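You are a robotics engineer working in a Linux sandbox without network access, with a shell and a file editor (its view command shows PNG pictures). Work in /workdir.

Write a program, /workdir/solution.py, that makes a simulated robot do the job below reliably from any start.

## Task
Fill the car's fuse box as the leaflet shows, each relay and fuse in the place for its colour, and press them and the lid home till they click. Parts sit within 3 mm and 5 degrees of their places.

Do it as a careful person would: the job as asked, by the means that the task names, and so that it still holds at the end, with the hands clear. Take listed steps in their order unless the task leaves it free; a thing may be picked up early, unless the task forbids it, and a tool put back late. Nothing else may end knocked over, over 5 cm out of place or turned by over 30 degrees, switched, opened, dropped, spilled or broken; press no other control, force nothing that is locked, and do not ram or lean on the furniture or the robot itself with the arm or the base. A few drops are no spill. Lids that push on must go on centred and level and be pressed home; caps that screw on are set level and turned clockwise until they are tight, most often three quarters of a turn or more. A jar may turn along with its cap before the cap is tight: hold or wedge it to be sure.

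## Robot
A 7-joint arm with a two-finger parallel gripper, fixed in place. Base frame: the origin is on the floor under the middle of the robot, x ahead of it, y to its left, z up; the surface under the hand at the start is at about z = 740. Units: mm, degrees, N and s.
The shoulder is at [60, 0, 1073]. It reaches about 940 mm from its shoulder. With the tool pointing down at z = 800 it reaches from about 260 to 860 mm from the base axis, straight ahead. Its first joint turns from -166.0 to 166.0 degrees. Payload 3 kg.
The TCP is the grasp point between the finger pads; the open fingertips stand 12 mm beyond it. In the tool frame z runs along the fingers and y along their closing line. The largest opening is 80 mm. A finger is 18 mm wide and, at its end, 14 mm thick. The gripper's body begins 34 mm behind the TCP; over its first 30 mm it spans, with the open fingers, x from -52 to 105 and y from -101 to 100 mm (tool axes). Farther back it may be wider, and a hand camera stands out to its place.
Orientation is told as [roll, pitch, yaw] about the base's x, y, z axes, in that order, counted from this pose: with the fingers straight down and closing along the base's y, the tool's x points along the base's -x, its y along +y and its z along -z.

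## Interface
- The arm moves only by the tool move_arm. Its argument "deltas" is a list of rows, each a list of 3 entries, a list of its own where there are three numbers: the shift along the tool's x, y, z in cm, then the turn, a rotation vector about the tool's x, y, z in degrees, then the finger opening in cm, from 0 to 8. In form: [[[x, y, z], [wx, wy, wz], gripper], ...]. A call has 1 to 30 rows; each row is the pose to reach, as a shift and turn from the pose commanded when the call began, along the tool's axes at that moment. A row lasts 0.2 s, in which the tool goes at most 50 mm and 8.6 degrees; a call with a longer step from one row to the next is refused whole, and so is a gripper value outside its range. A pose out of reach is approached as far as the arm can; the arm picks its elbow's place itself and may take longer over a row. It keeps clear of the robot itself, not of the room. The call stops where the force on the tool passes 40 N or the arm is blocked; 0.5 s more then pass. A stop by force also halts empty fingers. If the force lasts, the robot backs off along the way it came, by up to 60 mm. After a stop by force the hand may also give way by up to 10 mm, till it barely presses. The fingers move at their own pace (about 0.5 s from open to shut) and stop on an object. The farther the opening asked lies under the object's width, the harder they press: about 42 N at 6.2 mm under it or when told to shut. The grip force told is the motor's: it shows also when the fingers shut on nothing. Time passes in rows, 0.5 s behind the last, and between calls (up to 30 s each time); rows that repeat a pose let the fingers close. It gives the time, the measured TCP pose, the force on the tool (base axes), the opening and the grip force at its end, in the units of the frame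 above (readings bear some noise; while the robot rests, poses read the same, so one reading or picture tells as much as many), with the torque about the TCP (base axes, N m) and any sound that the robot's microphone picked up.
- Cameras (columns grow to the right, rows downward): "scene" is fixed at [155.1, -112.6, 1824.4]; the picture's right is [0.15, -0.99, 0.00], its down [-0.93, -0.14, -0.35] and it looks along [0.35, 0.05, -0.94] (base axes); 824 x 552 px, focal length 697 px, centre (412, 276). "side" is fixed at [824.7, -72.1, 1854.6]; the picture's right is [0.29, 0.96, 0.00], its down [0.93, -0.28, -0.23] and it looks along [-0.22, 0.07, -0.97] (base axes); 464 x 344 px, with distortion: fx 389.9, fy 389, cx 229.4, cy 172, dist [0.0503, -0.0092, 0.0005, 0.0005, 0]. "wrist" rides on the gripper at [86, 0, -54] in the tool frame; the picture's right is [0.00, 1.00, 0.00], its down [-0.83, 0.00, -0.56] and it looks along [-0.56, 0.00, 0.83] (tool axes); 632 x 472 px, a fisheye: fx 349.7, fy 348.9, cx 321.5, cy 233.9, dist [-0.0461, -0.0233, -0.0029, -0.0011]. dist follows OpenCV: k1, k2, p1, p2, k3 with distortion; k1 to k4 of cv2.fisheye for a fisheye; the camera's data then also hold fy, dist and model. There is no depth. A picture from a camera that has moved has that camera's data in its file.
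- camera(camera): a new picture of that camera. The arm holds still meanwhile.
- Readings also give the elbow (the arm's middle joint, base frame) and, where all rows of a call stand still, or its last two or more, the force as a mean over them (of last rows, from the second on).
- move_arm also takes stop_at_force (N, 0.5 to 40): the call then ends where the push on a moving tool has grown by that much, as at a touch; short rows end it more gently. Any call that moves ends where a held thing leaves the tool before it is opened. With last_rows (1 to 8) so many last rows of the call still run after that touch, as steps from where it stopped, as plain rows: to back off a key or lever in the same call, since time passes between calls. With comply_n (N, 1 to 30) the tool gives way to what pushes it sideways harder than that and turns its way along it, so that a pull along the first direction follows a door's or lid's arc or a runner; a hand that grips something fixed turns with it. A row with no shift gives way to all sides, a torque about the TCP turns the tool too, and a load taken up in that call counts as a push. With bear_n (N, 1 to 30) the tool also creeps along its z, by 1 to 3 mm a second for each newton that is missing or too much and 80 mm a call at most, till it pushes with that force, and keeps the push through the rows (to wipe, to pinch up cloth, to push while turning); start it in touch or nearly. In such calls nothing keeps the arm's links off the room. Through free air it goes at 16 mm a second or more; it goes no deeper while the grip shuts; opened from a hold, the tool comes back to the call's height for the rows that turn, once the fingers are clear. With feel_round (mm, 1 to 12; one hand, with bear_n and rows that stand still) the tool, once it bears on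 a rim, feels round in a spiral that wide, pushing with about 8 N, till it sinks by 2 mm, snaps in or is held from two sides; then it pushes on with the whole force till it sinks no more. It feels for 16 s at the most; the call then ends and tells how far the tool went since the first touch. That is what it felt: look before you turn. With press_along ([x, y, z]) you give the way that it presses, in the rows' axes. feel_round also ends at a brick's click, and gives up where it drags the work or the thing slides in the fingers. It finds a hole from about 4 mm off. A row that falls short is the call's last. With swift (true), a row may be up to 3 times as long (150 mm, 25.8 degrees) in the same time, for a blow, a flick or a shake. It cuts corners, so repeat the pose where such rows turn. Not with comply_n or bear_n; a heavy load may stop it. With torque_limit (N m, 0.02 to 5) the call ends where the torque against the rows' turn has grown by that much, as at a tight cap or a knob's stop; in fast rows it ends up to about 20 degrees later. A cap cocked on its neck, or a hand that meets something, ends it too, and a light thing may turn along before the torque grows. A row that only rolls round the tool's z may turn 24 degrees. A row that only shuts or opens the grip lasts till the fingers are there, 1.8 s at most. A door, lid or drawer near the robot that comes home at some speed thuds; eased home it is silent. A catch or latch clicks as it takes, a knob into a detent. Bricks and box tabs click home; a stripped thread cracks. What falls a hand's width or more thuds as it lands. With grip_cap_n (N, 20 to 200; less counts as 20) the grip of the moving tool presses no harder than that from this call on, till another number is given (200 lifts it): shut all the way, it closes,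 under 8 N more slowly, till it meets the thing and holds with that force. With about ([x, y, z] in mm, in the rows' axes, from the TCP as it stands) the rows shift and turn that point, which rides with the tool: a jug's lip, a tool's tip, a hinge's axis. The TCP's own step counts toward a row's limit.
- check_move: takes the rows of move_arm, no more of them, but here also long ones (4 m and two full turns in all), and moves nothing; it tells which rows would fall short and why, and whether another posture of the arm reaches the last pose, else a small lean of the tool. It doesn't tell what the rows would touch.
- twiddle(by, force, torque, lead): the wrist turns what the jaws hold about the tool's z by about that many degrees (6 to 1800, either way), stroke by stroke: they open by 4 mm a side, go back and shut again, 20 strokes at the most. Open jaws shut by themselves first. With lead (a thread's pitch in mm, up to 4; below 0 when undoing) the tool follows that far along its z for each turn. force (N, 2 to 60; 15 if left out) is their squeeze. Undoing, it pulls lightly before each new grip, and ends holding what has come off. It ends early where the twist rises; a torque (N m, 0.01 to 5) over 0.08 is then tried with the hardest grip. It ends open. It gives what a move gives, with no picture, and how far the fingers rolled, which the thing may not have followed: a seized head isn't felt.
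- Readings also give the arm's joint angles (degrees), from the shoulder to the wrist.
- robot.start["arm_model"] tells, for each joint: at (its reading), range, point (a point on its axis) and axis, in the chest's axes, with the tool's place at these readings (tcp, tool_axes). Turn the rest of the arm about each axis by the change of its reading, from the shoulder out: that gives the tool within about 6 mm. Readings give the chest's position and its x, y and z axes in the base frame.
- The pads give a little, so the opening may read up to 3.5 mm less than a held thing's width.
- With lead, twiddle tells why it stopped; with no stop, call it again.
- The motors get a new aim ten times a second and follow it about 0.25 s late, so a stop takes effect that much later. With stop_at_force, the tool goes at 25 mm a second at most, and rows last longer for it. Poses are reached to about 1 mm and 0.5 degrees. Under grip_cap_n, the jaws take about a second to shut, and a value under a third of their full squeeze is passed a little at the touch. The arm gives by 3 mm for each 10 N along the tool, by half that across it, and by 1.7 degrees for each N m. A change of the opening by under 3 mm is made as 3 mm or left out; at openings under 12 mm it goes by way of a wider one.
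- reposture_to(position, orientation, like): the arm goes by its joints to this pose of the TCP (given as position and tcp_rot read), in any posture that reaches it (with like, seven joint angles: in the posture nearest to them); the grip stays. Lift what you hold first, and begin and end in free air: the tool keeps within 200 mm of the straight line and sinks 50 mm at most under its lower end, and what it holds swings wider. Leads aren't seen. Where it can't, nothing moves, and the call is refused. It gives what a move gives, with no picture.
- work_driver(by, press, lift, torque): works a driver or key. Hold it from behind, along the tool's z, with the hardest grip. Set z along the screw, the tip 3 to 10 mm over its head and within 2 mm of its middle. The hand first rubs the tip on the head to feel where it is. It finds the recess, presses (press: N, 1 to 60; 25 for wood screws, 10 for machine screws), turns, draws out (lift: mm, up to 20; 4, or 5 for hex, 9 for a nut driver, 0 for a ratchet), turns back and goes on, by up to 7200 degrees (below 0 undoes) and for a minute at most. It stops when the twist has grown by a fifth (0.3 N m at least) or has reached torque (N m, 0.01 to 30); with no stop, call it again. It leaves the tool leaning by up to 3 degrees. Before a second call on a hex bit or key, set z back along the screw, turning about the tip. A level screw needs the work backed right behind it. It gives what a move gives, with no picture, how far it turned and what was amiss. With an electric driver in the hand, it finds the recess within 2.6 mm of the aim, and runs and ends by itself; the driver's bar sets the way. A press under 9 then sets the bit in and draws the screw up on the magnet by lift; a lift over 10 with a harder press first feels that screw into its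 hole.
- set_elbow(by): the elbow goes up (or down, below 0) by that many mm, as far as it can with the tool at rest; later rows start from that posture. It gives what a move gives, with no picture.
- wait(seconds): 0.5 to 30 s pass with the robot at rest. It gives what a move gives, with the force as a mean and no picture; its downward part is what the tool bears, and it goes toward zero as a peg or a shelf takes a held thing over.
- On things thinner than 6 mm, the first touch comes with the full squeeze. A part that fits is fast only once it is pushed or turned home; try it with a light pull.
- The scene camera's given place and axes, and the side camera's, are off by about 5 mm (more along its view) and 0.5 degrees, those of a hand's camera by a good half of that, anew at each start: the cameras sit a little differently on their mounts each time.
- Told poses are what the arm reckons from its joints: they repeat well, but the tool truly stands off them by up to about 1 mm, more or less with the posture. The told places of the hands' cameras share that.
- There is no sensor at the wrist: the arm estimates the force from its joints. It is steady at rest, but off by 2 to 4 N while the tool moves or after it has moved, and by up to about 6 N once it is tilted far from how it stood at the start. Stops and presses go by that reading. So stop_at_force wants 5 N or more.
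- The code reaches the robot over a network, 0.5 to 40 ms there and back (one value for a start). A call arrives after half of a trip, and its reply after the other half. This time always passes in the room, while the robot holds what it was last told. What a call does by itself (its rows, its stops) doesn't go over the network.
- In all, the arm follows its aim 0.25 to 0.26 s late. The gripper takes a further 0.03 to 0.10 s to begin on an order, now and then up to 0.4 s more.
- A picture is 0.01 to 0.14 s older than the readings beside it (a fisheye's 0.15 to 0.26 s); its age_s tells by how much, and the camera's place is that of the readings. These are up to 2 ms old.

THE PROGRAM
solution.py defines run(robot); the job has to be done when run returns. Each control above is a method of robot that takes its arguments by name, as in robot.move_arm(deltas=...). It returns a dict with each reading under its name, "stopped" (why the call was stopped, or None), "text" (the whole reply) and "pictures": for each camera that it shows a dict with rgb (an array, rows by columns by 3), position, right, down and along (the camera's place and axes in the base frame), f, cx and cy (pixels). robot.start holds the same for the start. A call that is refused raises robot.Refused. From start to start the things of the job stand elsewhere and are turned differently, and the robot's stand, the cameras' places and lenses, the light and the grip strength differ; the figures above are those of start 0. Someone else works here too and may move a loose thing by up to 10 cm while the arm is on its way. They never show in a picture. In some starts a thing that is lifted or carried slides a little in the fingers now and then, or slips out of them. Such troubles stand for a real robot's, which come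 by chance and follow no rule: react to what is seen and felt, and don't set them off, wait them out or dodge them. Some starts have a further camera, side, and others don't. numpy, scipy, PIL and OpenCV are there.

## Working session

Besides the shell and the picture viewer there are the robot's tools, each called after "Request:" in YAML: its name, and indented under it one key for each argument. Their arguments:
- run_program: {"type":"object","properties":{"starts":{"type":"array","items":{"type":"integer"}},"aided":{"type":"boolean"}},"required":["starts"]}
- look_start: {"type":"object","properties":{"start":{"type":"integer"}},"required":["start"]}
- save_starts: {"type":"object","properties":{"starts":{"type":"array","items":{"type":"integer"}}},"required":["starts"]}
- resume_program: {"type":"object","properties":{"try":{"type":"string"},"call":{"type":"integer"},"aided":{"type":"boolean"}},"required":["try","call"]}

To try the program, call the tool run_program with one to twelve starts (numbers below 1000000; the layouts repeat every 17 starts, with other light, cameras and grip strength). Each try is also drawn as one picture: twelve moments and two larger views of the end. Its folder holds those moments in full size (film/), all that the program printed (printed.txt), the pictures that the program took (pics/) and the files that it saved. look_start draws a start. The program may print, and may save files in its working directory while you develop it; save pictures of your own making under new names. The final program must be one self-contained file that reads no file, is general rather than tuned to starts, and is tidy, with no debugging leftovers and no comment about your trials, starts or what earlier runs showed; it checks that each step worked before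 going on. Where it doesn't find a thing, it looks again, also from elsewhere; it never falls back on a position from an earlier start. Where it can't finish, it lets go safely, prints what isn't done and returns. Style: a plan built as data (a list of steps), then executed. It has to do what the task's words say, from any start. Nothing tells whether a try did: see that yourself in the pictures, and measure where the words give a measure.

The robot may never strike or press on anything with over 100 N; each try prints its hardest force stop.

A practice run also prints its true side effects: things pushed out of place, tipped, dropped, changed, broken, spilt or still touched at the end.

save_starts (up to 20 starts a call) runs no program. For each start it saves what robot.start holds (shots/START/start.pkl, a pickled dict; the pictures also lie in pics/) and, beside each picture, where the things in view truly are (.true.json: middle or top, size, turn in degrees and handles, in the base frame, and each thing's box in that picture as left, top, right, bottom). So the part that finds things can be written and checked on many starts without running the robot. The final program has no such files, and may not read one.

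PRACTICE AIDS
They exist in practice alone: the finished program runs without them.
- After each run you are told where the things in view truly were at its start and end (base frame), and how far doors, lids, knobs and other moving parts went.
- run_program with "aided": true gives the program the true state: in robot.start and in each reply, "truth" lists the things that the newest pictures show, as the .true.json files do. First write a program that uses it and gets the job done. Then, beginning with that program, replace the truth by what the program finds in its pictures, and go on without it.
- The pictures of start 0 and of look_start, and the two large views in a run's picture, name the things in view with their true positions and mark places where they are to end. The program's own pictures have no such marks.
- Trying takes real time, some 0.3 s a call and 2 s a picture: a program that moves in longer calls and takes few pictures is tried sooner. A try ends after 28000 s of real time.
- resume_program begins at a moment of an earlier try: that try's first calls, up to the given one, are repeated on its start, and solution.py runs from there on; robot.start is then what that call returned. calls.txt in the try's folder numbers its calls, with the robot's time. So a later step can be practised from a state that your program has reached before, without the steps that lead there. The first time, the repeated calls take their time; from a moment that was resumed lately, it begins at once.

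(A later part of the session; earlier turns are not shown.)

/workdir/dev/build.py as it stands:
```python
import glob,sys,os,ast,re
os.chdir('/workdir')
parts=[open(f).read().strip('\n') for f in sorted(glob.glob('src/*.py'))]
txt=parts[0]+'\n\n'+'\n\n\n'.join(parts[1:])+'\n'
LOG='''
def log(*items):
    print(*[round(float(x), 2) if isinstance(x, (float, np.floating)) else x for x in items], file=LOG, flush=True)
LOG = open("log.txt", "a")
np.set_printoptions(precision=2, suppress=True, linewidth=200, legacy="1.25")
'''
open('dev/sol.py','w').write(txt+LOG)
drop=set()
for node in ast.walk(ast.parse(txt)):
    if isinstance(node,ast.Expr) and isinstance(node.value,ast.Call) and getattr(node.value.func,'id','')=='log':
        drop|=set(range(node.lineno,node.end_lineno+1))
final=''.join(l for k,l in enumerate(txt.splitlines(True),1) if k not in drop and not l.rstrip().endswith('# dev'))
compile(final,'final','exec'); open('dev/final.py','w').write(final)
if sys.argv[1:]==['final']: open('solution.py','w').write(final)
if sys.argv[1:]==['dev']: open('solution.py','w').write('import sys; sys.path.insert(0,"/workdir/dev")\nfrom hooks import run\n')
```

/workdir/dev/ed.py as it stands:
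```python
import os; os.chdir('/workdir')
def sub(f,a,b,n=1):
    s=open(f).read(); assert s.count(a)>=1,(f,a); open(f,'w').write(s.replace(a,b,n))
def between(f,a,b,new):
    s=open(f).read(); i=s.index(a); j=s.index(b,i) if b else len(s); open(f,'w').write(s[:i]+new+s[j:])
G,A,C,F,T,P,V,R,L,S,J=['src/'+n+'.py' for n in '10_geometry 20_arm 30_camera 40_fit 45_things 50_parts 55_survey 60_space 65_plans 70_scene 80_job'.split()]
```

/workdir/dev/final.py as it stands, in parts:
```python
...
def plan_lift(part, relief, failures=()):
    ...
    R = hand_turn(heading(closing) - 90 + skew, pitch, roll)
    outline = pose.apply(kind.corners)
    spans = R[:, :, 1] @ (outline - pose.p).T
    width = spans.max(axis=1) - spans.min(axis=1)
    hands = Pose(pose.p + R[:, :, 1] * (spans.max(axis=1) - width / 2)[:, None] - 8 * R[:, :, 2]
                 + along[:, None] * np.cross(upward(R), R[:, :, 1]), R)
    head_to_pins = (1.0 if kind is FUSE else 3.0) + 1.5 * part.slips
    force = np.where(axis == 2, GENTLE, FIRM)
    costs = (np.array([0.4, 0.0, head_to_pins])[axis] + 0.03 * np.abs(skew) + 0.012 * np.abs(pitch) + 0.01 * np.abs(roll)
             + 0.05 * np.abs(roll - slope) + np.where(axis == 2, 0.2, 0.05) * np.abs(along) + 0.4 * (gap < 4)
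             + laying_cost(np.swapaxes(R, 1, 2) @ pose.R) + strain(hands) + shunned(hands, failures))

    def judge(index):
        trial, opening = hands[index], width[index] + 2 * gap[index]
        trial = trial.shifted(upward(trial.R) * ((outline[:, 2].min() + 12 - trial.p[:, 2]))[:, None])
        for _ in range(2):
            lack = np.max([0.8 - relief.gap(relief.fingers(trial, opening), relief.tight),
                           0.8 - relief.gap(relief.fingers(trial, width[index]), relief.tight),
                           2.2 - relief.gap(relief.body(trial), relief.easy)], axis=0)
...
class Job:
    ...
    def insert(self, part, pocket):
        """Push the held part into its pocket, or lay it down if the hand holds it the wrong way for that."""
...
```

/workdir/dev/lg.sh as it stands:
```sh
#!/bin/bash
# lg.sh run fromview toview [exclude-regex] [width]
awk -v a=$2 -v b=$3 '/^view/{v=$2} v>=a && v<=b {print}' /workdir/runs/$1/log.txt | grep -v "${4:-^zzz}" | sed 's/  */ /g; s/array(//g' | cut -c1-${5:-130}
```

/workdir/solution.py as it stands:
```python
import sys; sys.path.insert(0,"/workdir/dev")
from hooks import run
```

View /workdir/runs/034_start1001/film.png

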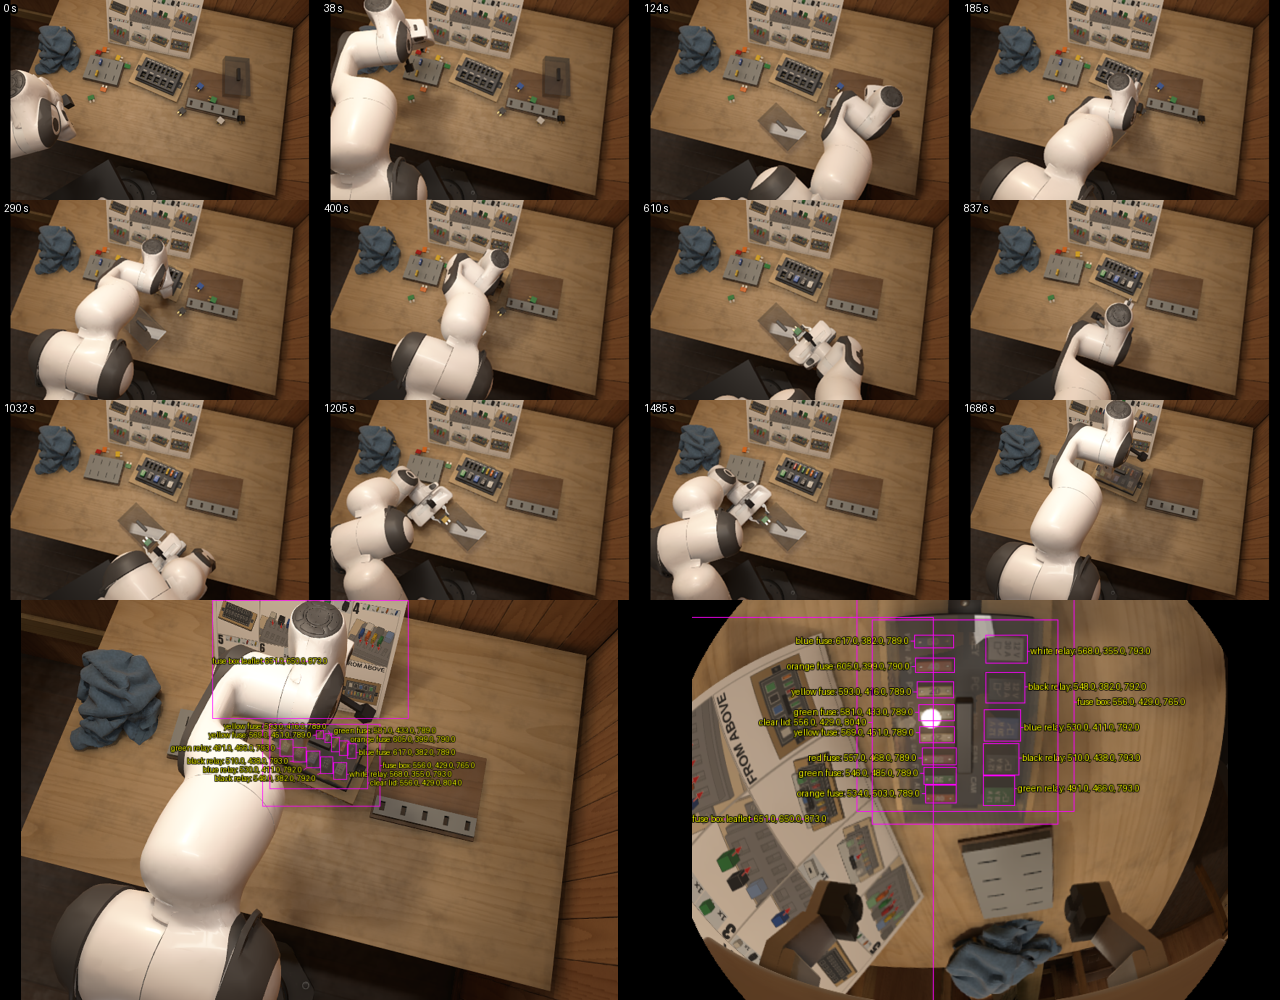

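```bash
cd /workdir; export OMP_NUM_THREADS=1 OPENBLAS_NUM_THREADS=1; echo 1001; bash dev/lg.sh 034_start1001 44 57 'push\|^check' 170; echo 1002; bash dev/lg.sh 034_start1002 10 27 'push\|^check\|^view' 170; echo 1003; bash dev/lg.sh 034_start1003 25 35 'push\|^check' 170; echo 1004; bash dev/lg.sh 034_start1004 21 30 'push\|^check' 170; cat dev/sheet2.py
```

```text
1001
view 44 [513.5 436.1 832.6] [125. -14. -0.] t 488.1 elbow -34 q [ 30 34 13 110 11 36 -94] [ 23. 38. -101.]
 box 0.61 [ 0.11 -0. 0.35] [-0.31 0.04 -0.04]
 held black relay 0.66 [-2.92 0.88 12.67] [ 0.21 0.28 -0.31] [ 0.32 -0.49 0.35] 0.0
insert black relay [125. -14. -0.] [512.03 435.19 810. ]
 press [-0.53 0.31 0.9 ] [-2.6 7.7 14.2] 27.2 ['snap'] None
===== press the green relay home
view 45 [705.5 202.7 874.4] [132. 0. 0.] t 515.6 elbow -5 q [ 16 36 2 97 -2 47 -113] [ -0. 47. -114.]
view 46 [710.3 198.1 848.5] [-55. 0. -0.] t 524.4 elbow 20 q [24 39 -8 96 7 45 68] [-0. 45. 72.]
measure green relay 2 0.63 [710.59 198.57 758.78] [ 0.02 -0.39 0.59] [-1. 0. -0.]
take green relay 200.0 0.1 [-55. 0. 0.] short 0.0 off [-0.09 -0.77 -0.1 ] width 28.0
 width 0.0 [-1.3 1.1 0.8]
!!!!! the fingers missed the green relay [710.5 197.8 773.7] [-1.3 1.1 0.8] 20.24

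view 47 [686.7 224.3 964.5] [-48. 0. -0.] t 540.8 elbow 13 q [26 27 -7 98 4 56 65] [ 0. 56. 68.]
view 48 [711.3 162.2 965. ] [92. 0. 0.] t 546.4 elbow -24 q [ 2 28 13 96 -7 57 -73] [ 0. 57. -78.]
view 49 [744.6 204.6 964.3] [-168. 0. 0.] t 551.8 elbow -39 q [ 1 37 20 83 -14 62 -168] [ -0. 61. -175.]
view 50 [606.9 133.9 989.1] [ 32. -15. -0.] t 557.9 elbow -2 q [ 8 3 5 132 9 30 -25] [ 9. 30. -26.]
search [('green relay', [726., 248., 759.]), 0.58)]
view 51 [733.4 246.1 874.1] [-5. 0. 0.] t 562.6 elbow 8 q [23 42 -3 85 3 52 23] [ 0. 52. 24.]
view 52 [725.7 246.8 835.4] [119. -0. -0.] t 567.7 elbow -50 q [ 5 47 19 87 -18 49 -89] [ 0. 48. -99.]
measure green relay 2 0.58 [726.37 247.62 759. ] [-0.02 0.02 0.47] [-1. -0. -0.]
take green relay 200.0 0.08 [119. 0. 0.] short 0.0 off [-0.27 -0.22 0.2 ] width 28.0
 width 27.6 [0.8 1.4 1.4]
view 53 [409.1 201.1 844.4] [105. -0. 0.] t 583.2 elbow -13 q [ 1 4 28 156 -5 21 -71] [ 0. 21. -75.]
 held green relay 0.67 [-0.63 0.82 2.85] [-0.57 0.82 0.65] [ 0.04 0.39 -0.17] 0.0
 touch 8 0.56 [0.9 0.7 1.1]
lay green relay 0.05 [105. -1. 0.] short 0.56
view 54 [415.7 200.4 914.7] [-15. -0. -0.] t 599.3 elbow 25 q [ 1 -9 30 154 8 34 39] [-0. 33. 45.]
view 55 [418.4 169.9 852.4] [-75. 84. -0.] t 604.7 elbow -56 q [-26 30 21 139 64 80 16] [70. 88. 13.]
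measure green relay 2 0.69 [411.24 202.4 798.14] [ 1.31 -0.02 -0.52] [-1. -0. -0.]
take green relay 200.0 0.98 [-75. 78. 0.] short 0.0 off [-0.38 0.18 0.66] width 28.0
 width 27.2 [-2. 3.4 0.3]
view 56 [471.4 444.9 855. ] [-176. -12. 0.] t 628.7 elbow -32 q [ 33 32 13 107 1 51 -140] [ 10. 52. -145.]
 held green relay 0.7 [-3.65 0.89 10.2 ] [-1.99 0.89 0.95] [ 0.1 0.1 -0.02] 0.0
view 57 [492.7 463.9 829.7] [124. -12. 0.] t 636.5 elbow -16 q [ 40 34 6 110 15 36 -92] [ 21. 37. -96.]
 box 0.62 [ 0.39 -0.07 0.42] [-0.55 0.24 0.02]
 held green relay 0.62 [-2.69 0.71 12.15] [ 0.96 -0.18 1.95] [ 0.22 0.83 -0.43] 0.02
insert green relay [125. -12. 0.] [492.75 463.28 807.03]
 press [ 0.85 -0.38 6.77] [-3.3 0.6 33.8] 27.2 [] None
!!!!! the green relay did not click [492.5 463.5 830.3] [-0.1 2.2 -0.7] -18.55

1002
box -172.98 [0.73, 0.58]
found lid [ 720.87 -364.3 747.87] 90.03 [-0. 0. 1.] [0.66]
search [('white relay', [ 566., -499., 754.]), 0.61), ('black relay', [ 615., -226., 754.]), 0.62), ('blue relay', [ 606., -314., 774.]), 0.67), ('black relay', [ 698., -
lid 0.59 [ 720.76 -364.05 747.83] [ 0. -0.01 1. ]
 touch 8 15.57 [1. 2.3 3.3]
 touch 9 15.77 [0.1 2.1 1.2]
take lid 200.0 0.0 [90. -0. -0.] short 15.77 off [ 0.83 0.2 15.77] width 13.7
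!!!!! the hand met something beside the lid [ 721.2 -363.9 825.6] [0.1 2.1 1.2] -28.99

!!!!! the lid is not where it was [ 719. -354.1 884.7] [0.3 0.5 0.3] -1.38

found box [661.74 -34.06 740. ] -172.93 0.72
found fuse stand [665.81 180.93 740. ] 89.97 0.81
found relay stand [ 681.48 -364.6 740. ] -89.99 0.77
box -172.98 [0.74, 0.61]
found lid [ 710.87 -336.27 747.87] 89.77 [-0. 0. 1.] [0.63]
search [('white relay', [ 566., -499., 754.]), 0.66), ('black relay', [ 614., -225., 754.]), 0.6), ('blue relay', [ 606., -314., 774.]), 0.67), ('black relay', [ 698., -5
lid 0.53 [ 710.74 -336.05 748.46] [ 0. -0.01 1. ]
take lid 200.0 0.0 [90. -0. -0.] short 0.0 off [-0.01 -0.45 -0.06] width 13.7
 width 13.7 [2.3 2. 1. ]
1003
view 25 [637.5 55.1 831.6] [91. -1. 1.] t 232.2 elbow 7 q [ 8 27 -3 120 3 34 -88] [ 1. 34. -86.]
 box 0.66 [-0.34 -0.04 0.08] [-0.44 -0.01 0.02]
 held black relay 0.66 [-1.08 0.25 10.05] [-0.36 -0.53 -0.25] [-0.08 -0.44 0.01] 0.02
insert black relay [91. -1. 1.] [637.49 54.62 808.12]
 press [-0.49 0.18 0.38] [ 1. 1.6 12.7] 27.4 ['snap'] None
===== press the blue relay home
view 26 [ 717.7 -167.2 893.1] [ 65. -15. 0.] t 261.9 elbow 8 q [-14 34 -4 98 22 49 -96] [ 20. 48. -95.]
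view 27 [ 719.6 -145.4 826.4] [-132. 42. -0.] t 269.5 elbow 25 q [ -9 40 -10 103 74 45 57] [69. 41. 58.]
measure blue relay 2 0.58 [ 735.96 -127.29 754.43] [-0.02 0.27 0.55] [-0.94 0.02 -0.34]
take blue relay 200.0 1.91 [-132. 42. 0.] short 0.0 off [-0.05 -0.01 -0.25] width 36.77
 width 27.4 [-0.4 -0.6 0.9]
!!!!! the arm stopped on its way (stopped in row 5: the held thing left the tool; the commanded pose is now the measured one) [ 729.8 -133.6 854.9] [ 0.9 -1.3 0.2] 26.29

view 28 [716.3 -97.5 954.6] [-56. 0. 0.] t 292.1 elbow 39 q [ 9 28 -20 99 12 55 40] [ 0. 54. 47.]
view 29 [ 721. -158.3 953.6] [64. 0. 0.] t 297.2 elbow 2 q [-12 30 -1 94 1 56 -78] [ -0. 56. -78.]
view 30 [ 805.5 -145.8 1032. ] [164. 0. 0.] t 302.1 elbow -21 q [ -20 45 14 58 -10 78 -171] [ 0. 77. -176.]
view 31 [ 615.8 -135.9 977.9] [ 4. -15. -0.] t 308.2 elbow 3 q [-10 6 -4 131 10 29 -27] [ 9. 29. -26.]
search [('blue relay', [ 756., -136., 750.]), 0.65)]
view 32 [ 719.5 -109.1 890.4] [-36. -15. -0.] t 317.6 elbow 35 q [ 5 30 -14 111 -1 27 30] [-14. 28. 39.]
view 33 [ 745.5 -141.3 847.6] [ 30. -32. 8.] t 322.2 elbow -62 q [-35 41 23 103 33 26 -75] [ 54. 34. -87.]
measure blue relay 2 0.71 [ 756.43 -136.08 750.82] [0.27 0.29 0.49] [-1. -0. 0.]
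 touch 8 9.7 [ 0. -1.3 3.3]
 touch 9 9.6 [ 0.1 -0.5 3.3]
drag blue relay 5.61 [-25. 43.3 0. ] [ 30. -32. 8.] short 9.6
 dragged [-23.9 39.8 3.1] [ 2.2 -1.8 9.5] None
view 34 [716.1 -74.4 846.7] [126. 15. 0.] t 357.1 elbow -9 q [ -9 33 3 109 -26 30 -111] [ -23. 30. -113.]
view 35 [ 736.6 -101.4 849. ] [-15. -12. 0.] t 362.8 elbow 39 q [ 5 37 -14 105 14 28 -2] [-3. 27. 9.]
measure blue relay 2 0.61 [731.66 -94.53 750.85] [-3.26 5.74 0.03] [-1. 0. 0.]
 touch 8 9.85 [-0.6 0.8 1.4]
 touch 9 9.75 [-0.4 1.8 1.8]
drag blue relay 3.42 [ 0. 20. 0.] [-15. 0. 0.] short 9.75
 dragged [ 1.7 18.4 3.2] [-0.6 -1.1 7. ] None
1004
view 21 [419.6 396.6 828.8] [-153. -18. 0.] t 167.2 elbow -56 q [ 24 30 23 116 -7 54 -156] [ 7. 54. -165.]
 box 0.72 [-0.1 -0.16 0.01] [-0.27 0.23 0.01]
 held white relay 0.62 [-1.27 0.73 10.5 ] [0.69 0.22 1.68] [-0.08 9.55 0.22] 0.04
insert white relay [-153. -18. 0.] [420. 396.34 805.9 ]
 press [0.4 0.56 0.5 ] [ 0.9 3.2 12.3] 27.3 ['snap'] None
===== press the black relay home
view 22 [669. 84.6 865.5] [-157. 0. -0.] t 200.4 elbow -27 q [ -4 28 12 113 -8 40 -189] [ 0. 40. -195.]
view 23 [675. 87. 826.8] [98. -0. 0.] t 205.0 elbow 18 q [ 15 33 -7 111 7 36 -95] [ 1. 36. -91.]
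measure black relay 2 0.73 [674.09 86.91 750.09] [-0.49 0.16 0.13] [-1. -0. -0.]
take black relay 200.0 0.1 [99. 0. 0.] short 0.0 off [ 0.01 -0.21 0.2 ] width 28.0
 width 0.0 [-0.6 -0.5 -1.6]
!!!!! the fingers missed the black relay [673.4 86.9 753.1] [-0.7 -0.5 -1.7] 23.1

view 24 [682.6 53.4 955.4] [103. 0. -0.] t 223.7 elbow 13 q [ 12 20 -8 109 4 51 -100] [ -0. 51. -98.]
view 25 [646.7 107.9 955.8] [-37. -0. 0.] t 229.3 elbow 37 q [ 35 18 -26 115 10 49 40] [-0. 49. 47.]
view 26 [563.3 39.9 979.2] [ 23. -15. 0.] t 232.8 elbow -12 q [ 28 -5 -24 144 6 27 -24] [ 11. 27. -27.]
view 27 [806.3 93.7 955.2] [-177. -0. -0.] t 239.0 elbow 13 q [ 12 45 -7 69 6 67 -179] [ 0. 67. -176.]
search [('black relay', [575., 96., 750.]), 0.68)]
view 28 [568.6 95.7 866.1] [-174. -0. -0.] t 244.0 elbow 9 q [ 17 15 -6 134 3 32 -178] [ 0. 32. -175.]
view 29 [575.7 96.9 827.3] [101. 0. 0.] t 248.0 elbow 41 q [ 31 22 -19 132 15 28 -100] [ 0. 27. -90.]
measure black relay 2 0.71 [574.92 96.4 750.06] [-0.49 0.11 -0.37] [-1. -0. 0.]
take black relay 200.0 0.1 [100. 0. 0.] short 0.0 off [0.18 0.1 0.1 ] width 28.0
 width 27.6 [-1.5 -0.6 0.6]
view 30 [239.7 278.3 847.2] [135. 8. -0.] t 265.3 elbow -8 q [ 70 -6 -14 166 -25 22 -56] [-21. 22. -58.]
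 held black relay 0.72 [-1.02 0.76 2.56] [-1.16 0.76 0.12] [ 0.68 -0.46 0.52] 0.0
lay black relay 0.36 [136. 8. 1.] short 0.22
from d import *
ims=[]
for run,n in eval(sys.argv[1]):
    v=rview(run,n); im=(255*(v.rgb/255.)**.8).astype(np.uint8)
    if len(sys.argv)>2:
        for t in v.things: draw(im,v,t.shape,v.hand@v.in_hand if t.name==v.held else t.pose,(0,255,255))
        for t in v.parts: draw(im,v,t.shape,t.pose,(255,0,255))
    cv2.putText(im,f'{run[-2:]}:{n}',(40,30),0,.8,(255,255,255),2); ims.append(cv2.resize(im,None,fx=.8,fy=.8,interpolation=cv2.INTER_AREA))
save('a.png',grid(ims,3))
```

```bash
cd /workdir; python3 - <<'E'
import sys; sys.path.insert(0,'/workdir/dev')
from ed import *
sub(L,'''[axis] + 0.03 * np.abs(skew) + 0.012 * np.abs(pitch) + 0.01 * np.abs(roll)
             + 0.05 * np.abs(roll - slope) + np.where(axis == 2, 0.2, 0.05) * np.abs(along) + 0.4 * (gap < 4)
''','''[axis] + 0.03 * np.abs(skew) + 0.012 * np.abs(pitch) + 0.4 * (gap < 4)
             + 0.01 * np.abs(roll) + 0.05 * np.abs(roll - slope) + np.where(axis == 2, 0.2, 0.05) * np.abs(along)
''')
E
python3 dev/build.py dev; awk 'length>120' dev/final.py
```

```text
(no output)
```

Request:
run_program:
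  starts: [1006,1007,1008,1009,1010,1011,1012,1013,1014,1015,1016]

```text
start 1006: the program ran to its end; ended at 1266 s after 998 calls; force stops 0; side effects: none; picture: runs/035_start1006/film.png
truly, at the start (base frame, mm): fuse box middle [605.0, -130.0, 765.0], turned -90.0 degrees; blue fuse middle [533.0, 223.0, 744.0], turned -81.0 degrees; orange fuse middle [638.0, 24.0, 744.0], turned 80.0 degrees; yellow fuse middle [645.0, 70.0, 767.0], turned -90.0 degrees; green fuse middle [699.0, 46.0, 744.0], turned -113.0 degrees; yellow fuse middle [585.0, 150.0, 767.0], turned -90.0 degrees; red fuse middle [645.0, 190.0, 767.0], turned -90.0 degrees; green fuse middle [602.0, 242.0, 744.0], turned -41.0 degrees; orange fuse middle [532.0, 130.0, 744.0], turned -112.0 degrees; white relay middle [555.0, -465.0, 768.0], turned -90.0 degrees; black relay middle [546.0, -276.0, 750.0], turned -5.0 degrees; blue relay middle [663.0, -283.0, 756.0], turned 90.0 degrees; black relay middle [469.0, -498.0, 750.0], turned 165.0 degrees; green relay middle [555.0, -415.0, 768.0], turned -90.0 degrees; clear lid middle [691.0, -479.0, 780.0], turned -122.0 degrees
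truly, at the end (base frame, mm): fuse box middle [605.0, -130.0, 765.0], turned -90.0 degrees; blue fuse middle [580.0, -56.0, 789.0], turned -90.0 degrees; orange fuse middle [581.0, -203.0, 789.0], turned -90.0 degrees; yellow fuse middle [580.0, -98.0, 789.0], turned -90.0 degrees; green fuse middle [580.0, -119.0, 789.0], turned -90.0 degrees; yellow fuse middle [581.0, -140.0, 789.0], turned -90.0 degrees; red fuse middle [581.0, -161.0, 789.0], turned -90.0 degrees; green fuse middle [581.0, -182.0, 789.0], turned -90.0 degrees; orange fuse middle [580.0, -77.0, 789.0], turned -90.0 degrees; white relay middle [636.0, -62.0, 792.0], turned -90.0 degrees; black relay middle [637.0, -164.0, 792.0], turned -90.0 degrees; blue relay middle [636.0, -130.0, 792.0], turned -90.0 degrees; black relay middle [637.0, -96.0, 792.0], turned -90.0 degrees; green relay middle [637.0, -197.0, 793.0], turned -90.0 degrees; clear lid middle [605.0, -130.0, 804.0], turned -90.0 degrees; fuse box leaflet middle [894.0, -125.0, 873.0], turned -97.0 degrees
Done.

start 1007: the program ran to its end; ended at 3978 s after 2772 calls; force stops 0; side effects: none; picture: runs/035_start1007/film.png
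truly, at the start (base frame, mm): fuse box middle [459.0, 528.0, 765.0], turned -117.0 degrees; blue fuse middle [315.0, 739.0, 767.0], turned -45.0 degrees; orange fuse middle [238.0, 661.0, 747.0], turned -146.0 degrees; yellow fuse middle [406.0, 716.0, 747.0], turned -141.0 degrees; green fuse middle [376.0, 766.0, 744.0], turned -176.0 degrees; yellow fuse middle [231.0, 774.0, 749.0], turned 143.0 degrees; red fuse middle [197.0, 683.0, 744.0], turned 19.0 degrees; green fuse middle [338.0, 611.0, 768.0], turned -135.0 degrees; orange fuse middle [381.0, 634.0, 749.0], turned -45.0 degrees; white relay middle [752.0, 238.0, 758.0], turned -40.0 degrees; black relay middle [555.0, 378.0, 750.0], turned 29.0 degrees; blue relay middle [647.0, 457.0, 756.0], turned 135.0 degrees; black relay middle [728.0, 151.0, 750.0], turned 142.0 degrees; green relay middle [651.0, 276.0, 768.0], turned -45.0 degrees; clear lid middle [812.0, 354.0, 779.0], turned 160.0 degrees; fuse stand middle [308.0, 704.0, 751.0], turned -45.0 degrees
truly, at the end (base frame, mm): fuse box middle [490.0, 506.0, 765.0], turned -110.0 degrees; blue fuse middle [492.0, 584.0, 789.0], turned -110.0 degrees; orange fuse middle [486.0, 564.0, 789.0], turned -110.0 degrees; yellow fuse middle [464.0, 505.0, 789.0], turned -110.0 degrees; green fuse middle [471.0, 524.0, 789.0], turned 70.0 degrees; yellow fuse middle [478.0, 544.0, 789.0], turned -110.0 degrees; red fuse middle [457.0, 485.0, 789.0], turned 70.0 degrees; green fuse middle [482.0, 219.0, 773.0], turned -141.0 degrees; orange fuse middle [480.0, 62.0, 792.0], turned 158.0 degrees; white relay middle [543.0, 559.0, 793.0], turned -110.0 degrees; black relay middle [509.0, 463.0, 793.0], turned -110.0 degrees; blue relay middle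 [520.0, 495.0, 793.0], turned -110.0 degrees; black relay middle [532.0, 527.0, 793.0], turned -110.0 degrees; green relay middle [497.0, 431.0, 793.0], turned 70.0 degrees; clear lid middle [443.0, 95.0, 772.0], turned -44.0 degrees; fuse stand middle [459.0, 317.0, 777.0], turned -49.0 degrees
Cannot press the green fuse home: no green fuse is to be seen.
Not done: press the green fuse home; press the orange fuse home; press the lid home; take the hand away.

start 1008: the program ran to its end; ended at 1602 s after 1229 calls; force stops 0; side effects: none; picture: runs/035_start1008/film.png
truly, at the start (base frame, mm): fuse box middle [414.0, 513.0, 765.0], turned -45.0 degrees; blue fuse middle [179.0, 791.0, 747.0], turned 135.0 degrees; orange fuse middle [315.0, 765.0, 744.0], turned 52.0 degrees; yellow fuse middle [215.0, 822.0, 751.0], turned 154.0 degrees; green fuse middle [201.0, 630.0, 747.0], turned -137.0 degrees; yellow fuse middle [202.0, 696.0, 767.0], turned -45.0 degrees; red fuse middle [216.0, 767.0, 767.0], turned -45.0 degrees; green fuse middle [355.0, 716.0, 744.0], turned 175.0 degrees; orange fuse middle [103.0, 541.0, 744.0], turned 113.0 degrees; white relay middle [722.0, 230.0, 756.0], turned -56.0 degrees; black relay middle [466.0, 324.0, 750.0], turned 127.0 degrees; blue relay middle [542.0, 413.0, 758.0], turned 128.0 degrees; black relay middle [605.0, 184.0, 754.0], turned -135.0 degrees; green relay middle [580.0, 276.0, 768.0], turned -45.0 degrees; clear lid middle [661.0, 357.0, 780.0], turned -45.0 degrees; fuse stand middle [237.0, 704.0, 751.0], turned -45.0 degrees
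truly, at the end (base frame, mm): fuse box middle [414.0, 513.0, 765.0], turned -45.0 degrees; blue fuse middle [345.0, 547.0, 789.0], turned -45.0 degrees; orange fuse middle [448.0, 443.0, 789.0], turned -45.0 degrees; yellow fuse middle [404.0, 488.0, 789.0], turned -45.0 degrees; green fuse middle [389.0, 503.0, 789.0], turned -45.0 degrees; yellow fuse middle [374.0, 518.0, 789.0], turned -45.0 degrees; red fuse middle [419.0, 473.0, 789.0], turned -45.0 degrees; green fuse middle [434.0, 458.0, 789.0], turned -45.0 degrees; orange fuse middle [359.0, 533.0, 789.0], turned -45.0 degrees; white relay middle [388.0, 583.0, 793.0], turned -45.0 degrees; black relay middle [461.0, 511.0, 792.0], turned -45.0 degrees; blue relay middle [436.0, 535.0, 793.0], turned -45.0 degrees; black relay middle [413.0, 560.0, 792.0], turned -45.0 degrees; green relay middle [484.0, 487.0, 793.0], turned -45.0 degrees; clear lid middle [414.0, 513.0, 804.0], turned -45.0 degrees; fuse box leaflet middle [607.0, 719.0, 873.0], turned -35.0 degrees
Done.

start 1009: the program ran to its end; ended at 1387 s after 1091 calls; force stops 0; side effects: none; picture: runs/035_start1009/film.png
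truly, at the start (base frame, mm): fuse box middle [603.0, 415.0, 765.0], turned -64.0 degrees; blue fuse middle [491.0, 532.0, 749.0], turned -45.0 degrees; orange fuse middle [511.0, 625.0, 744.0], turned 122.0 degrees; yellow fuse middle [477.0, 576.0, 767.0], turned -45.0 degrees; green fuse middle [294.0, 616.0, 747.0], turned 131.0 degrees; yellow fuse middle [457.0, 496.0, 749.0], turned -47.0 degrees; red fuse middle [392.0, 661.0, 767.0], turned -45.0 degrees; green fuse middle [499.0, 670.0, 744.0], turned 22.0 degrees; orange fuse middle [435.0, 534.0, 767.0], turned -45.0 degrees; white relay middle [747.0, 100.0, 750.0], turned -17.0 degrees; black relay middle [633.0, 206.0, 750.0], turned 133.0 degrees; blue relay middle [738.0, 201.0, 768.0], turned -47.0 degrees; black relay middle [825.0, 36.0, 750.0], turned 65.0 degrees; green relay middle [772.0, 165.0, 768.0], turned -47.0 degrees; clear lid middle [923.0, 227.0, 780.0], turned -8.0 degrees
truly, at the end (base frame, mm): fuse box middle [603.0, 415.0, 765.0], turned -64.0 degrees; blue fuse middle [550.0, 471.0, 789.0], turned -64.0 degrees; orange fuse middle [613.0, 338.0, 789.0], turned -64.0 degrees; yellow fuse middle [568.0, 433.0, 789.0], turned -64.0 degrees; green fuse middle [577.0, 414.0, 789.0], turned -64.0 degrees; yellow fuse middle [586.0, 395.0, 789.0], turned -64.0 degrees; red fuse middle [595.0, 376.0, 789.0], turned -64.0 degrees; green fuse middle [604.0, 357.0, 789.0], turned 116.0 degrees; orange fuse middle [559.0, 452.0, 789.0], turned -64.0 degrees; white relay middle [602.0, 490.0, 793.0], turned -64.0 degrees; black relay middle [647.0, 398.0, 793.0], turned -64.0 degrees; blue relay middle [632.0, 429.0, 792.0], turned -64.0 degrees; black relay middle [618.0, 460.0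, 792.0], turned -64.0 degrees; green relay middle [661.0, 367.0, 792.0], turned -64.0 degrees; clear lid middle [603.0, 415.0, 804.0], turned 116.0 degrees; fuse box leaflet middle [793.0, 626.0, 873.0], turned -39.0 degrees
Done.

start 1010: the program ran to its end; ended at 1372 s after 1092 calls; force stops 0; side effects: none; picture: runs/035_start1010/film.png
truly, at the start (base frame, mm): fuse box middle [665.0, 66.0, 765.0], turned -90.0 degrees; blue fuse middle [680.0, 226.0, 748.0], turned -78.0 degrees; orange fuse middle [651.0, 449.0, 744.0], turned 75.0 degrees; yellow fuse middle [586.0, 390.0, 767.0], turned -87.0 degrees; green fuse middle [564.0, 462.0, 744.0], turned 62.0 degrees; yellow fuse middle [557.0, 225.0, 750.0], turned -49.0 degrees; red fuse middle [645.0, 390.0, 767.0], turned -90.0 degrees; green fuse middle [487.0, 364.0, 744.0], turned 121.0 degrees; orange fuse middle [696.0, 273.0, 744.0], turned 97.0 degrees; white relay middle [479.0, -285.0, 750.0], turned -42.0 degrees; black relay middle [555.0, -115.0, 768.0], turned -90.0 degrees; blue relay middle [555.0, -165.0, 768.0], turned -90.0 degrees; black relay middle [502.0, -344.0, 750.0], turned -40.0 degrees; green relay middle [695.0, -81.0, 755.0], turned 94.0 degrees; clear lid middle [699.0, -315.0, 777.0], turned -130.0 degrees; relay stand middle [630.0, -215.0, 750.0], turned -90.0 degrees
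truly, at the end (base frame, mm): fuse box middle [665.0, 66.0, 765.0], turned -90.0 degrees; blue fuse middle [641.0, 140.0, 789.0], turned -90.0 degrees; orange fuse middle [641.0, 119.0, 789.0], turned -90.0 degrees; yellow fuse middle [641.0, 98.0, 789.0], turned -90.0 degrees; green fuse middle [641.0, 77.0, 789.0], turned -90.0 degrees; yellow fuse middle [641.0, 56.0, 789.0], turned -90.0 degrees; red fuse middle [641.0, 35.0, 789.0], turned -90.0 degrees; green fuse middle [640.0, 14.0, 789.0], turned -90.0 degrees; orange fuse middle [640.0, -7.0, 789.0], turned -90.0 degrees; white relay middle [697.0, 134.0, 792.0], turned -90.0 degrees; black relay middle [697.0, 32.0, 792.0], turned -90.0 degrees; blue relay middle [697.0, 66.0, 793.0], turned -90.0 degrees; black relay middle [697.0, 100.0, 792.0], turned -90.0 degrees; green relay middle [696.0, -2.0, 792.0], turned -90.0 degrees; clear lid middle [665.0, 66.0, 804.0], turned -90.0 degrees; fuse box leaflet middle [888.0, 53.0, 873.0], turned -97.0 degrees
Done.

start 1011: the program ran to its end; ended at 1553 s after 1196 calls; force stops 0; side effects: none; picture: runs/035_start1011/film.png
truly, at the start (base frame, mm): fuse box middle [605.0, -80.0, 765.0], turned -90.0 degrees; blue fuse middle [556.0, 285.0, 748.0], turned 91.0 degrees; orange fuse middle [581.0, 64.0, 744.0], turned -155.0 degrees; yellow fuse middle [660.0, 72.0, 744.0], turned -4.0 degrees; green fuse middle [610.0, 285.0, 747.0], turned 85.0 degrees; yellow fuse middle [701.0, 154.0, 744.0], turned -95.0 degrees; red fuse middle [649.0, 282.0, 749.0], turned 90.0 degrees; green fuse middle [645.0, 160.0, 767.0], turned -90.0 degrees; orange fuse middle [716.0, 231.0, 744.0], turned 67.0 degrees; white relay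 middle [612.0, -504.0, 752.0], turned -94.0 degrees; black relay middle [549.0, -225.0, 752.0], turned 86.0 degrees; blue relay middle [555.0, -315.0, 768.0], turned -90.0 degrees; black relay middle [505.0, -488.0, 750.0], turned -13.0 degrees; green relay middle [555.0, -365.0, 768.0], turned -90.0 degrees; clear lid middle [670.0, -365.0, 780.0], turned -90.0 degrees; fuse stand middle [615.0, 180.0, 751.0], turned -90.0 degrees
truly, at the end (base frame, mm): fuse box middle [605.0, -80.0, 765.0], turned -90.0 degrees; blue fuse middle [581.0, -6.0, 789.0], turned -90.0 degrees; orange fuse middle [581.0, -153.0, 789.0], turned -90.0 degrees; yellow fuse middle [581.0, -48.0, 789.0], turned -90.0 degrees; green fuse middle [581.0, -132.0, 789.0], turned -90.0 degrees; yellow fuse middle [581.0, -90.0, 789.0], turned -90.0 degrees; red fuse middle [581.0, -111.0, 789.0], turned -90.0 degrees; green fuse middle [581.0, -69.0, 789.0], turned -90.0 degrees; orange fuse middle [581.0, -27.0, 789.0], turned 90.0 degrees; white relay middle [637.0, -12.0, 792.0], turned -90.0 degrees; black relay middle [637.0, -114.0, 793.0], turned -90.0 degrees; blue relay middle [637.0, -80.0, 793.0], turned -90.0 degrees; black relay middle [637.0, -46.0, 793.0], turned -90.0 degrees; green relay middle [637.0, -148.0, 792.0], turned -90.0 degrees; clear lid middle [605.0, -80.0, 804.0], turned -90.0 degrees; fuse box leaflet middle [883.0, 16.0, 873.0], turned -94.0 degrees
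Done.

start 1012: the program ran to its end; ended at 1442 s after 1125 calls; force stops 1, the hardest at 40 N; side effects: none; picture: runs/035_start1012/film.png
truly, at the start (base frame, mm): fuse box middle [484.0, 513.0, 765.0], turned -45.0 degrees; blue fuse middle [262.0, 792.0, 755.0], turned 135.0 degrees; orange fuse middle [420.0, 719.0, 744.0], turned -80.0 degrees; yellow fuse middle [369.0, 774.0, 744.0], turned -177.0 degrees; green fuse middle [202.0, 691.0, 744.0], turned 32.0 degrees; yellow fuse middle [272.0, 696.0, 767.0], turned -45.0 degrees; red fuse middle [395.0, 641.0, 747.0], turned -100.0 degrees; green fuse middle [309.0, 823.0, 744.0], turned 151.0 degrees; orange fuse middle [329.0, 640.0, 767.0], turned -45.0 degrees; white relay middle [650.0, 156.0, 750.0], turned -111.0 degrees; black relay middle [524.0, 314.0, 750.0], turned -36.0 degrees; blue relay middle [615.0, 311.0, 768.0], turned -45.0 degrees; black relay middle [721.0, 148.0, 750.0], turned -89.0 degrees; green relay middle [675.0, 307.0, 758.0], turned 37.0 degrees; clear lid middle [815.0, 350.0, 780.0], turned -127.0 degrees
truly, at the end (base frame, mm): fuse box middle [484.0, 512.0, 765.0], turned -45.0 degrees; blue fuse middle [415.0, 547.0, 789.0], turned -45.0 degrees; orange fuse middle [519.0, 443.0, 789.0], turned -45.0 degrees; yellow fuse middle [475.0, 488.0, 789.0], turned -45.0 degrees; green fuse middle [460.0, 503.0, 789.0], turned 135.0 degrees; yellow fuse middle [445.0, 518.0, 789.0], turned -45.0 degrees; red fuse middle [490.0, 473.0, 789.0], turned -45.0 degrees; green fuse middle [504.0, 458.0, 789.0], turned -45.0 degrees; orange fuse middle [430.0, 532.0, 789.0], turned -45.0 degrees; white relay middle [459.0, 583.0, 793.0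], turned -45.0 degrees; black relay middle [531.0, 511.0, 793.0], turned -45.0 degrees; blue relay middle [507.0, 535.0, 793.0], turned -45.0 degrees; black relay middle [483.0, 559.0, 793.0], turned -45.0 degrees; green relay middle [555.0, 487.0, 793.0], turned -45.0 degrees; clear lid middle [484.0, 512.0, 804.0], turned -45.0 degrees; fuse box leaflet middle [613.0, 756.0, 873.0], turned -47.0 degrees
Done.

start 1013: the program ran to its end; ended at 1520 s after 1184 calls; force stops 0; side effects: none; picture: runs/035_start1013/film.png
truly, at the start (base frame, mm): fuse box middle [605.0, -130.0, 765.0], turned -90.0 degrees; blue fuse middle [708.0, 246.0, 744.0], turned -9.0 degrees; orange fuse middle [585.0, 110.0, 767.0], turned -90.0 degrees; yellow fuse middle [642.0, 24.0, 747.0], turned -151.0 degrees; green fuse middle [713.0, 157.0, 744.0], turned -158.0 degrees; yellow fuse middle [708.0, 64.0, 744.0], turned -123.0 degrees; red fuse middle [576.0, 22.0, 744.0], turned 144.0 degrees; green fuse middle [537.0, 185.0, 749.0], turned 178.0 degrees; orange fuse middle [585.0, 70.0, 767.0], turned -90.0 degrees; white relay middle [515.0, -560.0, 750.0], turned 102.0 degrees; black relay middle [555.0, -315.0, 768.0], turned -90.0 degrees; blue relay middle [702.0, -297.0, 758.0], turned 73.0 degrees; black relay middle [484.0, -479.0, 750.0], turned 178.0 degrees; green relay middle [749.0, -381.0, 754.0], turned 0.0 degrees; clear lid middle [718.0, -490.0, 779.0], turned 16.0 degrees
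truly, at the end (base frame, mm): fuse box middle [605.0, -130.0, 765.0], turned -90.0 degrees; blue fuse middle [581.0, -56.0, 789.0], turned -90.0 degrees; orange fuse middle [581.0, -203.0, 789.0], turned -90.0 degrees; yellow fuse middle [581.0, -140.0, 789.0], turned -90.0 degrees; green fuse middle [581.0, -119.0, 789.0], turned -90.0 degrees; yellow fuse middle [580.0, -98.0, 789.0], turned -90.0 degrees; red fuse middle [580.0, -161.0, 789.0], turned -90.0 degrees; green fuse middle [581.0, -182.0, 789.0], turned -90.0 degrees; orange fuse middle [581.0, -77.0, 789.0], turned -90.0 degrees; white relay middle [637.0, -62.0, 792.0], turned -90.0 degrees; black relay middle [637.0, -164.0, 792.0], turned -90.0 degrees; blue relay middle [637.0, -130.0, 792.0], turned -90.0 degrees; black relay middle [637.0, -96.0, 792.0], turned -90.0 degrees; green relay middle [637.0, -198.0, 792.0], turned -90.0 degrees; clear lid middle [605.0, -130.0, 804.0], turned 90.0 degrees; fuse box leaflet middle [899.0, -72.0, 873.0], turned -103.0 degrees
Done.

start 1014: the program ran to its end; ended at 1257 s after 1023 calls; force stops 0; side effects: none; picture: runs/035_start1014/film.png
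truly, at the start (base frame, mm): fuse box middle [605.0, -15.0, 765.0], turned 0.0 degrees; blue fuse middle [484.0, 368.0, 744.0], turned -92.0 degrees; orange fuse middle [436.0, 139.0, 744.0], turned -31.0 degrees; yellow fuse middle [626.0, 341.0, 744.0], turned 118.0 degrees; green fuse middle [585.0, 290.0, 767.0], turned -90.0 degrees; yellow fuse middle [696.0, 193.0, 747.0], turned -8.0 degrees; red fuse middle [645.0, 290.0, 767.0], turned -90.0 degrees; green fuse middle [645.0, 210.0, 767.0], turned -90.0 degrees; orange fuse middle [534.0, 186.0, 747.0], turned -139.0 degrees; white relay middle [460.0, -402.0, 750.0], turned -100.0 degrees; black relay middle [486.0, -185.0, 750.0], turned -118.0 degrees; blue relay middle [555.0, -265.0, 768.0], turned -90.0 degrees; black relay middle [514.0, -423.0, 752.0], turned -180.0 degrees; green relay middle [555.0, -315.0, 768.0], turned -90.0 degrees; clear lid middle [670.0, -315.0, 780.0], turned -90.0 degrees; fuse stand middle [615.0, 230.0, 751.0], turned -90.0 degrees
truly, at the end (base frame, mm): fuse box middle [605.0, -15.0, 765.0], turned 0.0 degrees; blue fuse middle [531.0, -38.0, 789.0], turned 0.0 degrees; orange fuse middle [552.0, -38.0, 789.0], turned 0.0 degrees; yellow fuse middle [615.0, -39.0, 789.0], turned 0.0 degrees; green fuse middle [594.0, -39.0, 789.0], turned 0.0 degrees; yellow fuse middle [573.0, -39.0, 789.0], turned 0.0 degrees; red fuse middle [636.0, -39.0, 789.0], turned 0.0 degrees; green fuse middle [657.0, -39.0, 789.0], turned 0.0 degrees; orange fuse middle [678.0, -39.0, 789.0], turned 0.0 degrees; white relay middle [537.0, 18.0, 792.0], turned 0.0 degrees; black relay middle [639.0, 17.0, 792.0], turned 0.0 degrees; blue relay middle [605.0, 18.0, 792.0], turned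 0.0 degrees; black relay middle [571.0, 18.0, 793.0], turned 0.0 degrees; green relay middle [673.0, 17.0, 793.0], turned 0.0 degrees; clear lid middle [605.0, -15.0, 804.0], turned 180.0 degrees; fuse stand middle [615.0, 230.0, 751.0], turned -90.0 degrees
Done.

start 1015: the program ran to its end; ended at 1457 s after 1107 calls; force stops 0; side effects: none; picture: runs/035_start1015/film.png
truly, at the start (base frame, mm): fuse box middle [484.0, 442.0, 765.0], turned -45.0 degrees; blue fuse middle [345.0, 716.0, 744.0], turned 159.0 degrees; orange fuse middle [258.0, 751.0, 744.0], turned 39.0 degrees; yellow fuse middle [380.0, 541.0, 744.0], turned 29.0 degrees; green fuse middle [244.0, 654.0, 767.0], turned -45.0 degrees; yellow fuse middle [191.0, 687.0, 744.0], turned 133.0 degrees; red fuse middle [428.0, 610.0, 749.0], turned -5.0 degrees; green fuse middle [343.0, 640.0, 767.0], turned -45.0 degrees; orange fuse middle [403.0, 573.0, 744.0], turned 35.0 degrees; white relay middle [658.0, 124.0, 750.0], turned 108.0 degrees; black relay middle [580.0, 276.0, 768.0], turned -45.0 degrees; blue relay middle [615.0, 366.0, 753.0], turned 135.0 degrees; black relay middle [698.0, 93.0, 754.0], turned -123.0 degrees; green relay middle [651.0, 205.0, 768.0], turned -45.0 degrees; clear lid middle [817.0, 266.0, 778.0], turned 80.0 degrees
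truly, at the end (base frame, mm): fuse box middle [484.0, 442.0, 765.0], turned -45.0 degrees; blue fuse middle [416.0, 477.0, 789.0], turned -45.0 degrees; orange fuse middle [430.0, 462.0, 789.0], turned -45.0 degrees; yellow fuse middle [475.0, 417.0, 789.0], turned -45.0 degrees; green fuse middle [460.0, 432.0, 789.0], turned -45.0 degrees; yellow fuse middle [445.0, 447.0, 789.0], turned -45.0 degrees; red fuse middle [490.0, 403.0, 789.0], turned -45.0 degrees; green fuse middle [504.0, 387.0, 789.0], turned -45.0 degrees; orange fuse middle [519.0, 373.0, 789.0], turned -45.0 degrees; white relay middle [459.0, 512.0, 792.0], turned -45.0 degrees; black relay middle [483.0, 488.0, 793.0], turned -45.0 degrees; blue relay middle [507.0, 464.0, 793.0], turned -45.0 degrees; black relay middle [531.0, 441.0, 793.0], turned -45.0 degrees; green relay middle [555.0, 416.0, 792.0], turned -45.0 degrees; clear lid middle [484.0, 442.0, 804.0], turned -45.0 degrees; fuse box leaflet middle [680.0, 658.0, 873.0], turned -57.0 degrees
Done.

start 1016: the program ran to its end; ended at 1343 s after 1075 calls; force stops 0; side effects: none; picture: runs/035_start1016/film.png
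truly, at the start (base frame, mm): fuse box middle [484.0, 442.0, 765.0], turned -45.0 degrees; blue fuse middle [330.0, 516.0, 747.0], turned 105.0 degrees; orange fuse middle [371.0, 684.0, 744.0], turned 58.0 degrees; yellow fuse middle [371.0, 612.0, 767.0], turned -45.0 degrees; green fuse middle [244.0, 654.0, 767.0], turned -45.0 degrees; yellow fuse middle [132.0, 609.0, 744.0], turned -23.0 degrees; red fuse middle [286.0, 697.0, 767.0], turned -45.0 degrees; green fuse middle [232.0, 530.0, 744.0], turned -124.0 degrees; orange fuse middle [167.0, 691.0, 744.0], turned 65.0 degrees; white relay middle [661.0, 95.0, 750.0], turned 83.0 degrees; black relay middle [520.0, 249.0, 750.0], turned 120.0 degrees; blue relay middle [588.0, 334.0, 754.0], turned 135.0 degrees; black relay middle [793.0, 158.0, 752.0], turned -36.0 degrees; green relay middle [651.0, 205.0, 768.0], turned -45.0 degrees; clear lid middle [732.0, 286.0, 780.0], turned -45.0 degrees
truly, at the end (base frame, mm): fuse box middle [484.0, 442.0, 765.0], turned -45.0 degrees; blue fuse middle [415.0, 477.0, 789.0], turned 135.0 degrees; orange fuse middle [519.0, 373.0, 789.0], turned -45.0 degrees; yellow fuse middle [475.0, 417.0, 789.0], turned -45.0 degrees; green fuse middle [504.0, 388.0, 789.0], turned -45.0 degrees; yellow fuse middle [445.0, 447.0, 789.0], turned -45.0 degrees; red fuse middle [489.0, 402.0, 789.0], turned -45.0 degrees; green fuse middle [460.0, 432.0, 789.0], turned -45.0 degrees; orange fuse middle [430.0, 462.0, 789.0], turned -45.0 degrees; white relay middle [459.0, 513.0, 792.0], turned -45.0 degrees; black relay middle [483.0, 488.0, 793.0], turned -45.0 degrees; blue relay middle [507.0, 465.0, 793.0], turned -45.0 degrees; black relay middle [531.0,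 440.0, 793.0], turned -45.0 degrees; green relay middle [555.0, 416.0, 792.0], turned 135.0 degrees; clear lid middle [484.0, 442.0, 804.0], turned -45.0 degrees; fuse box leaflet middle [673.0, 659.0, 873.0], turned -37.0 degrees
Done.
```

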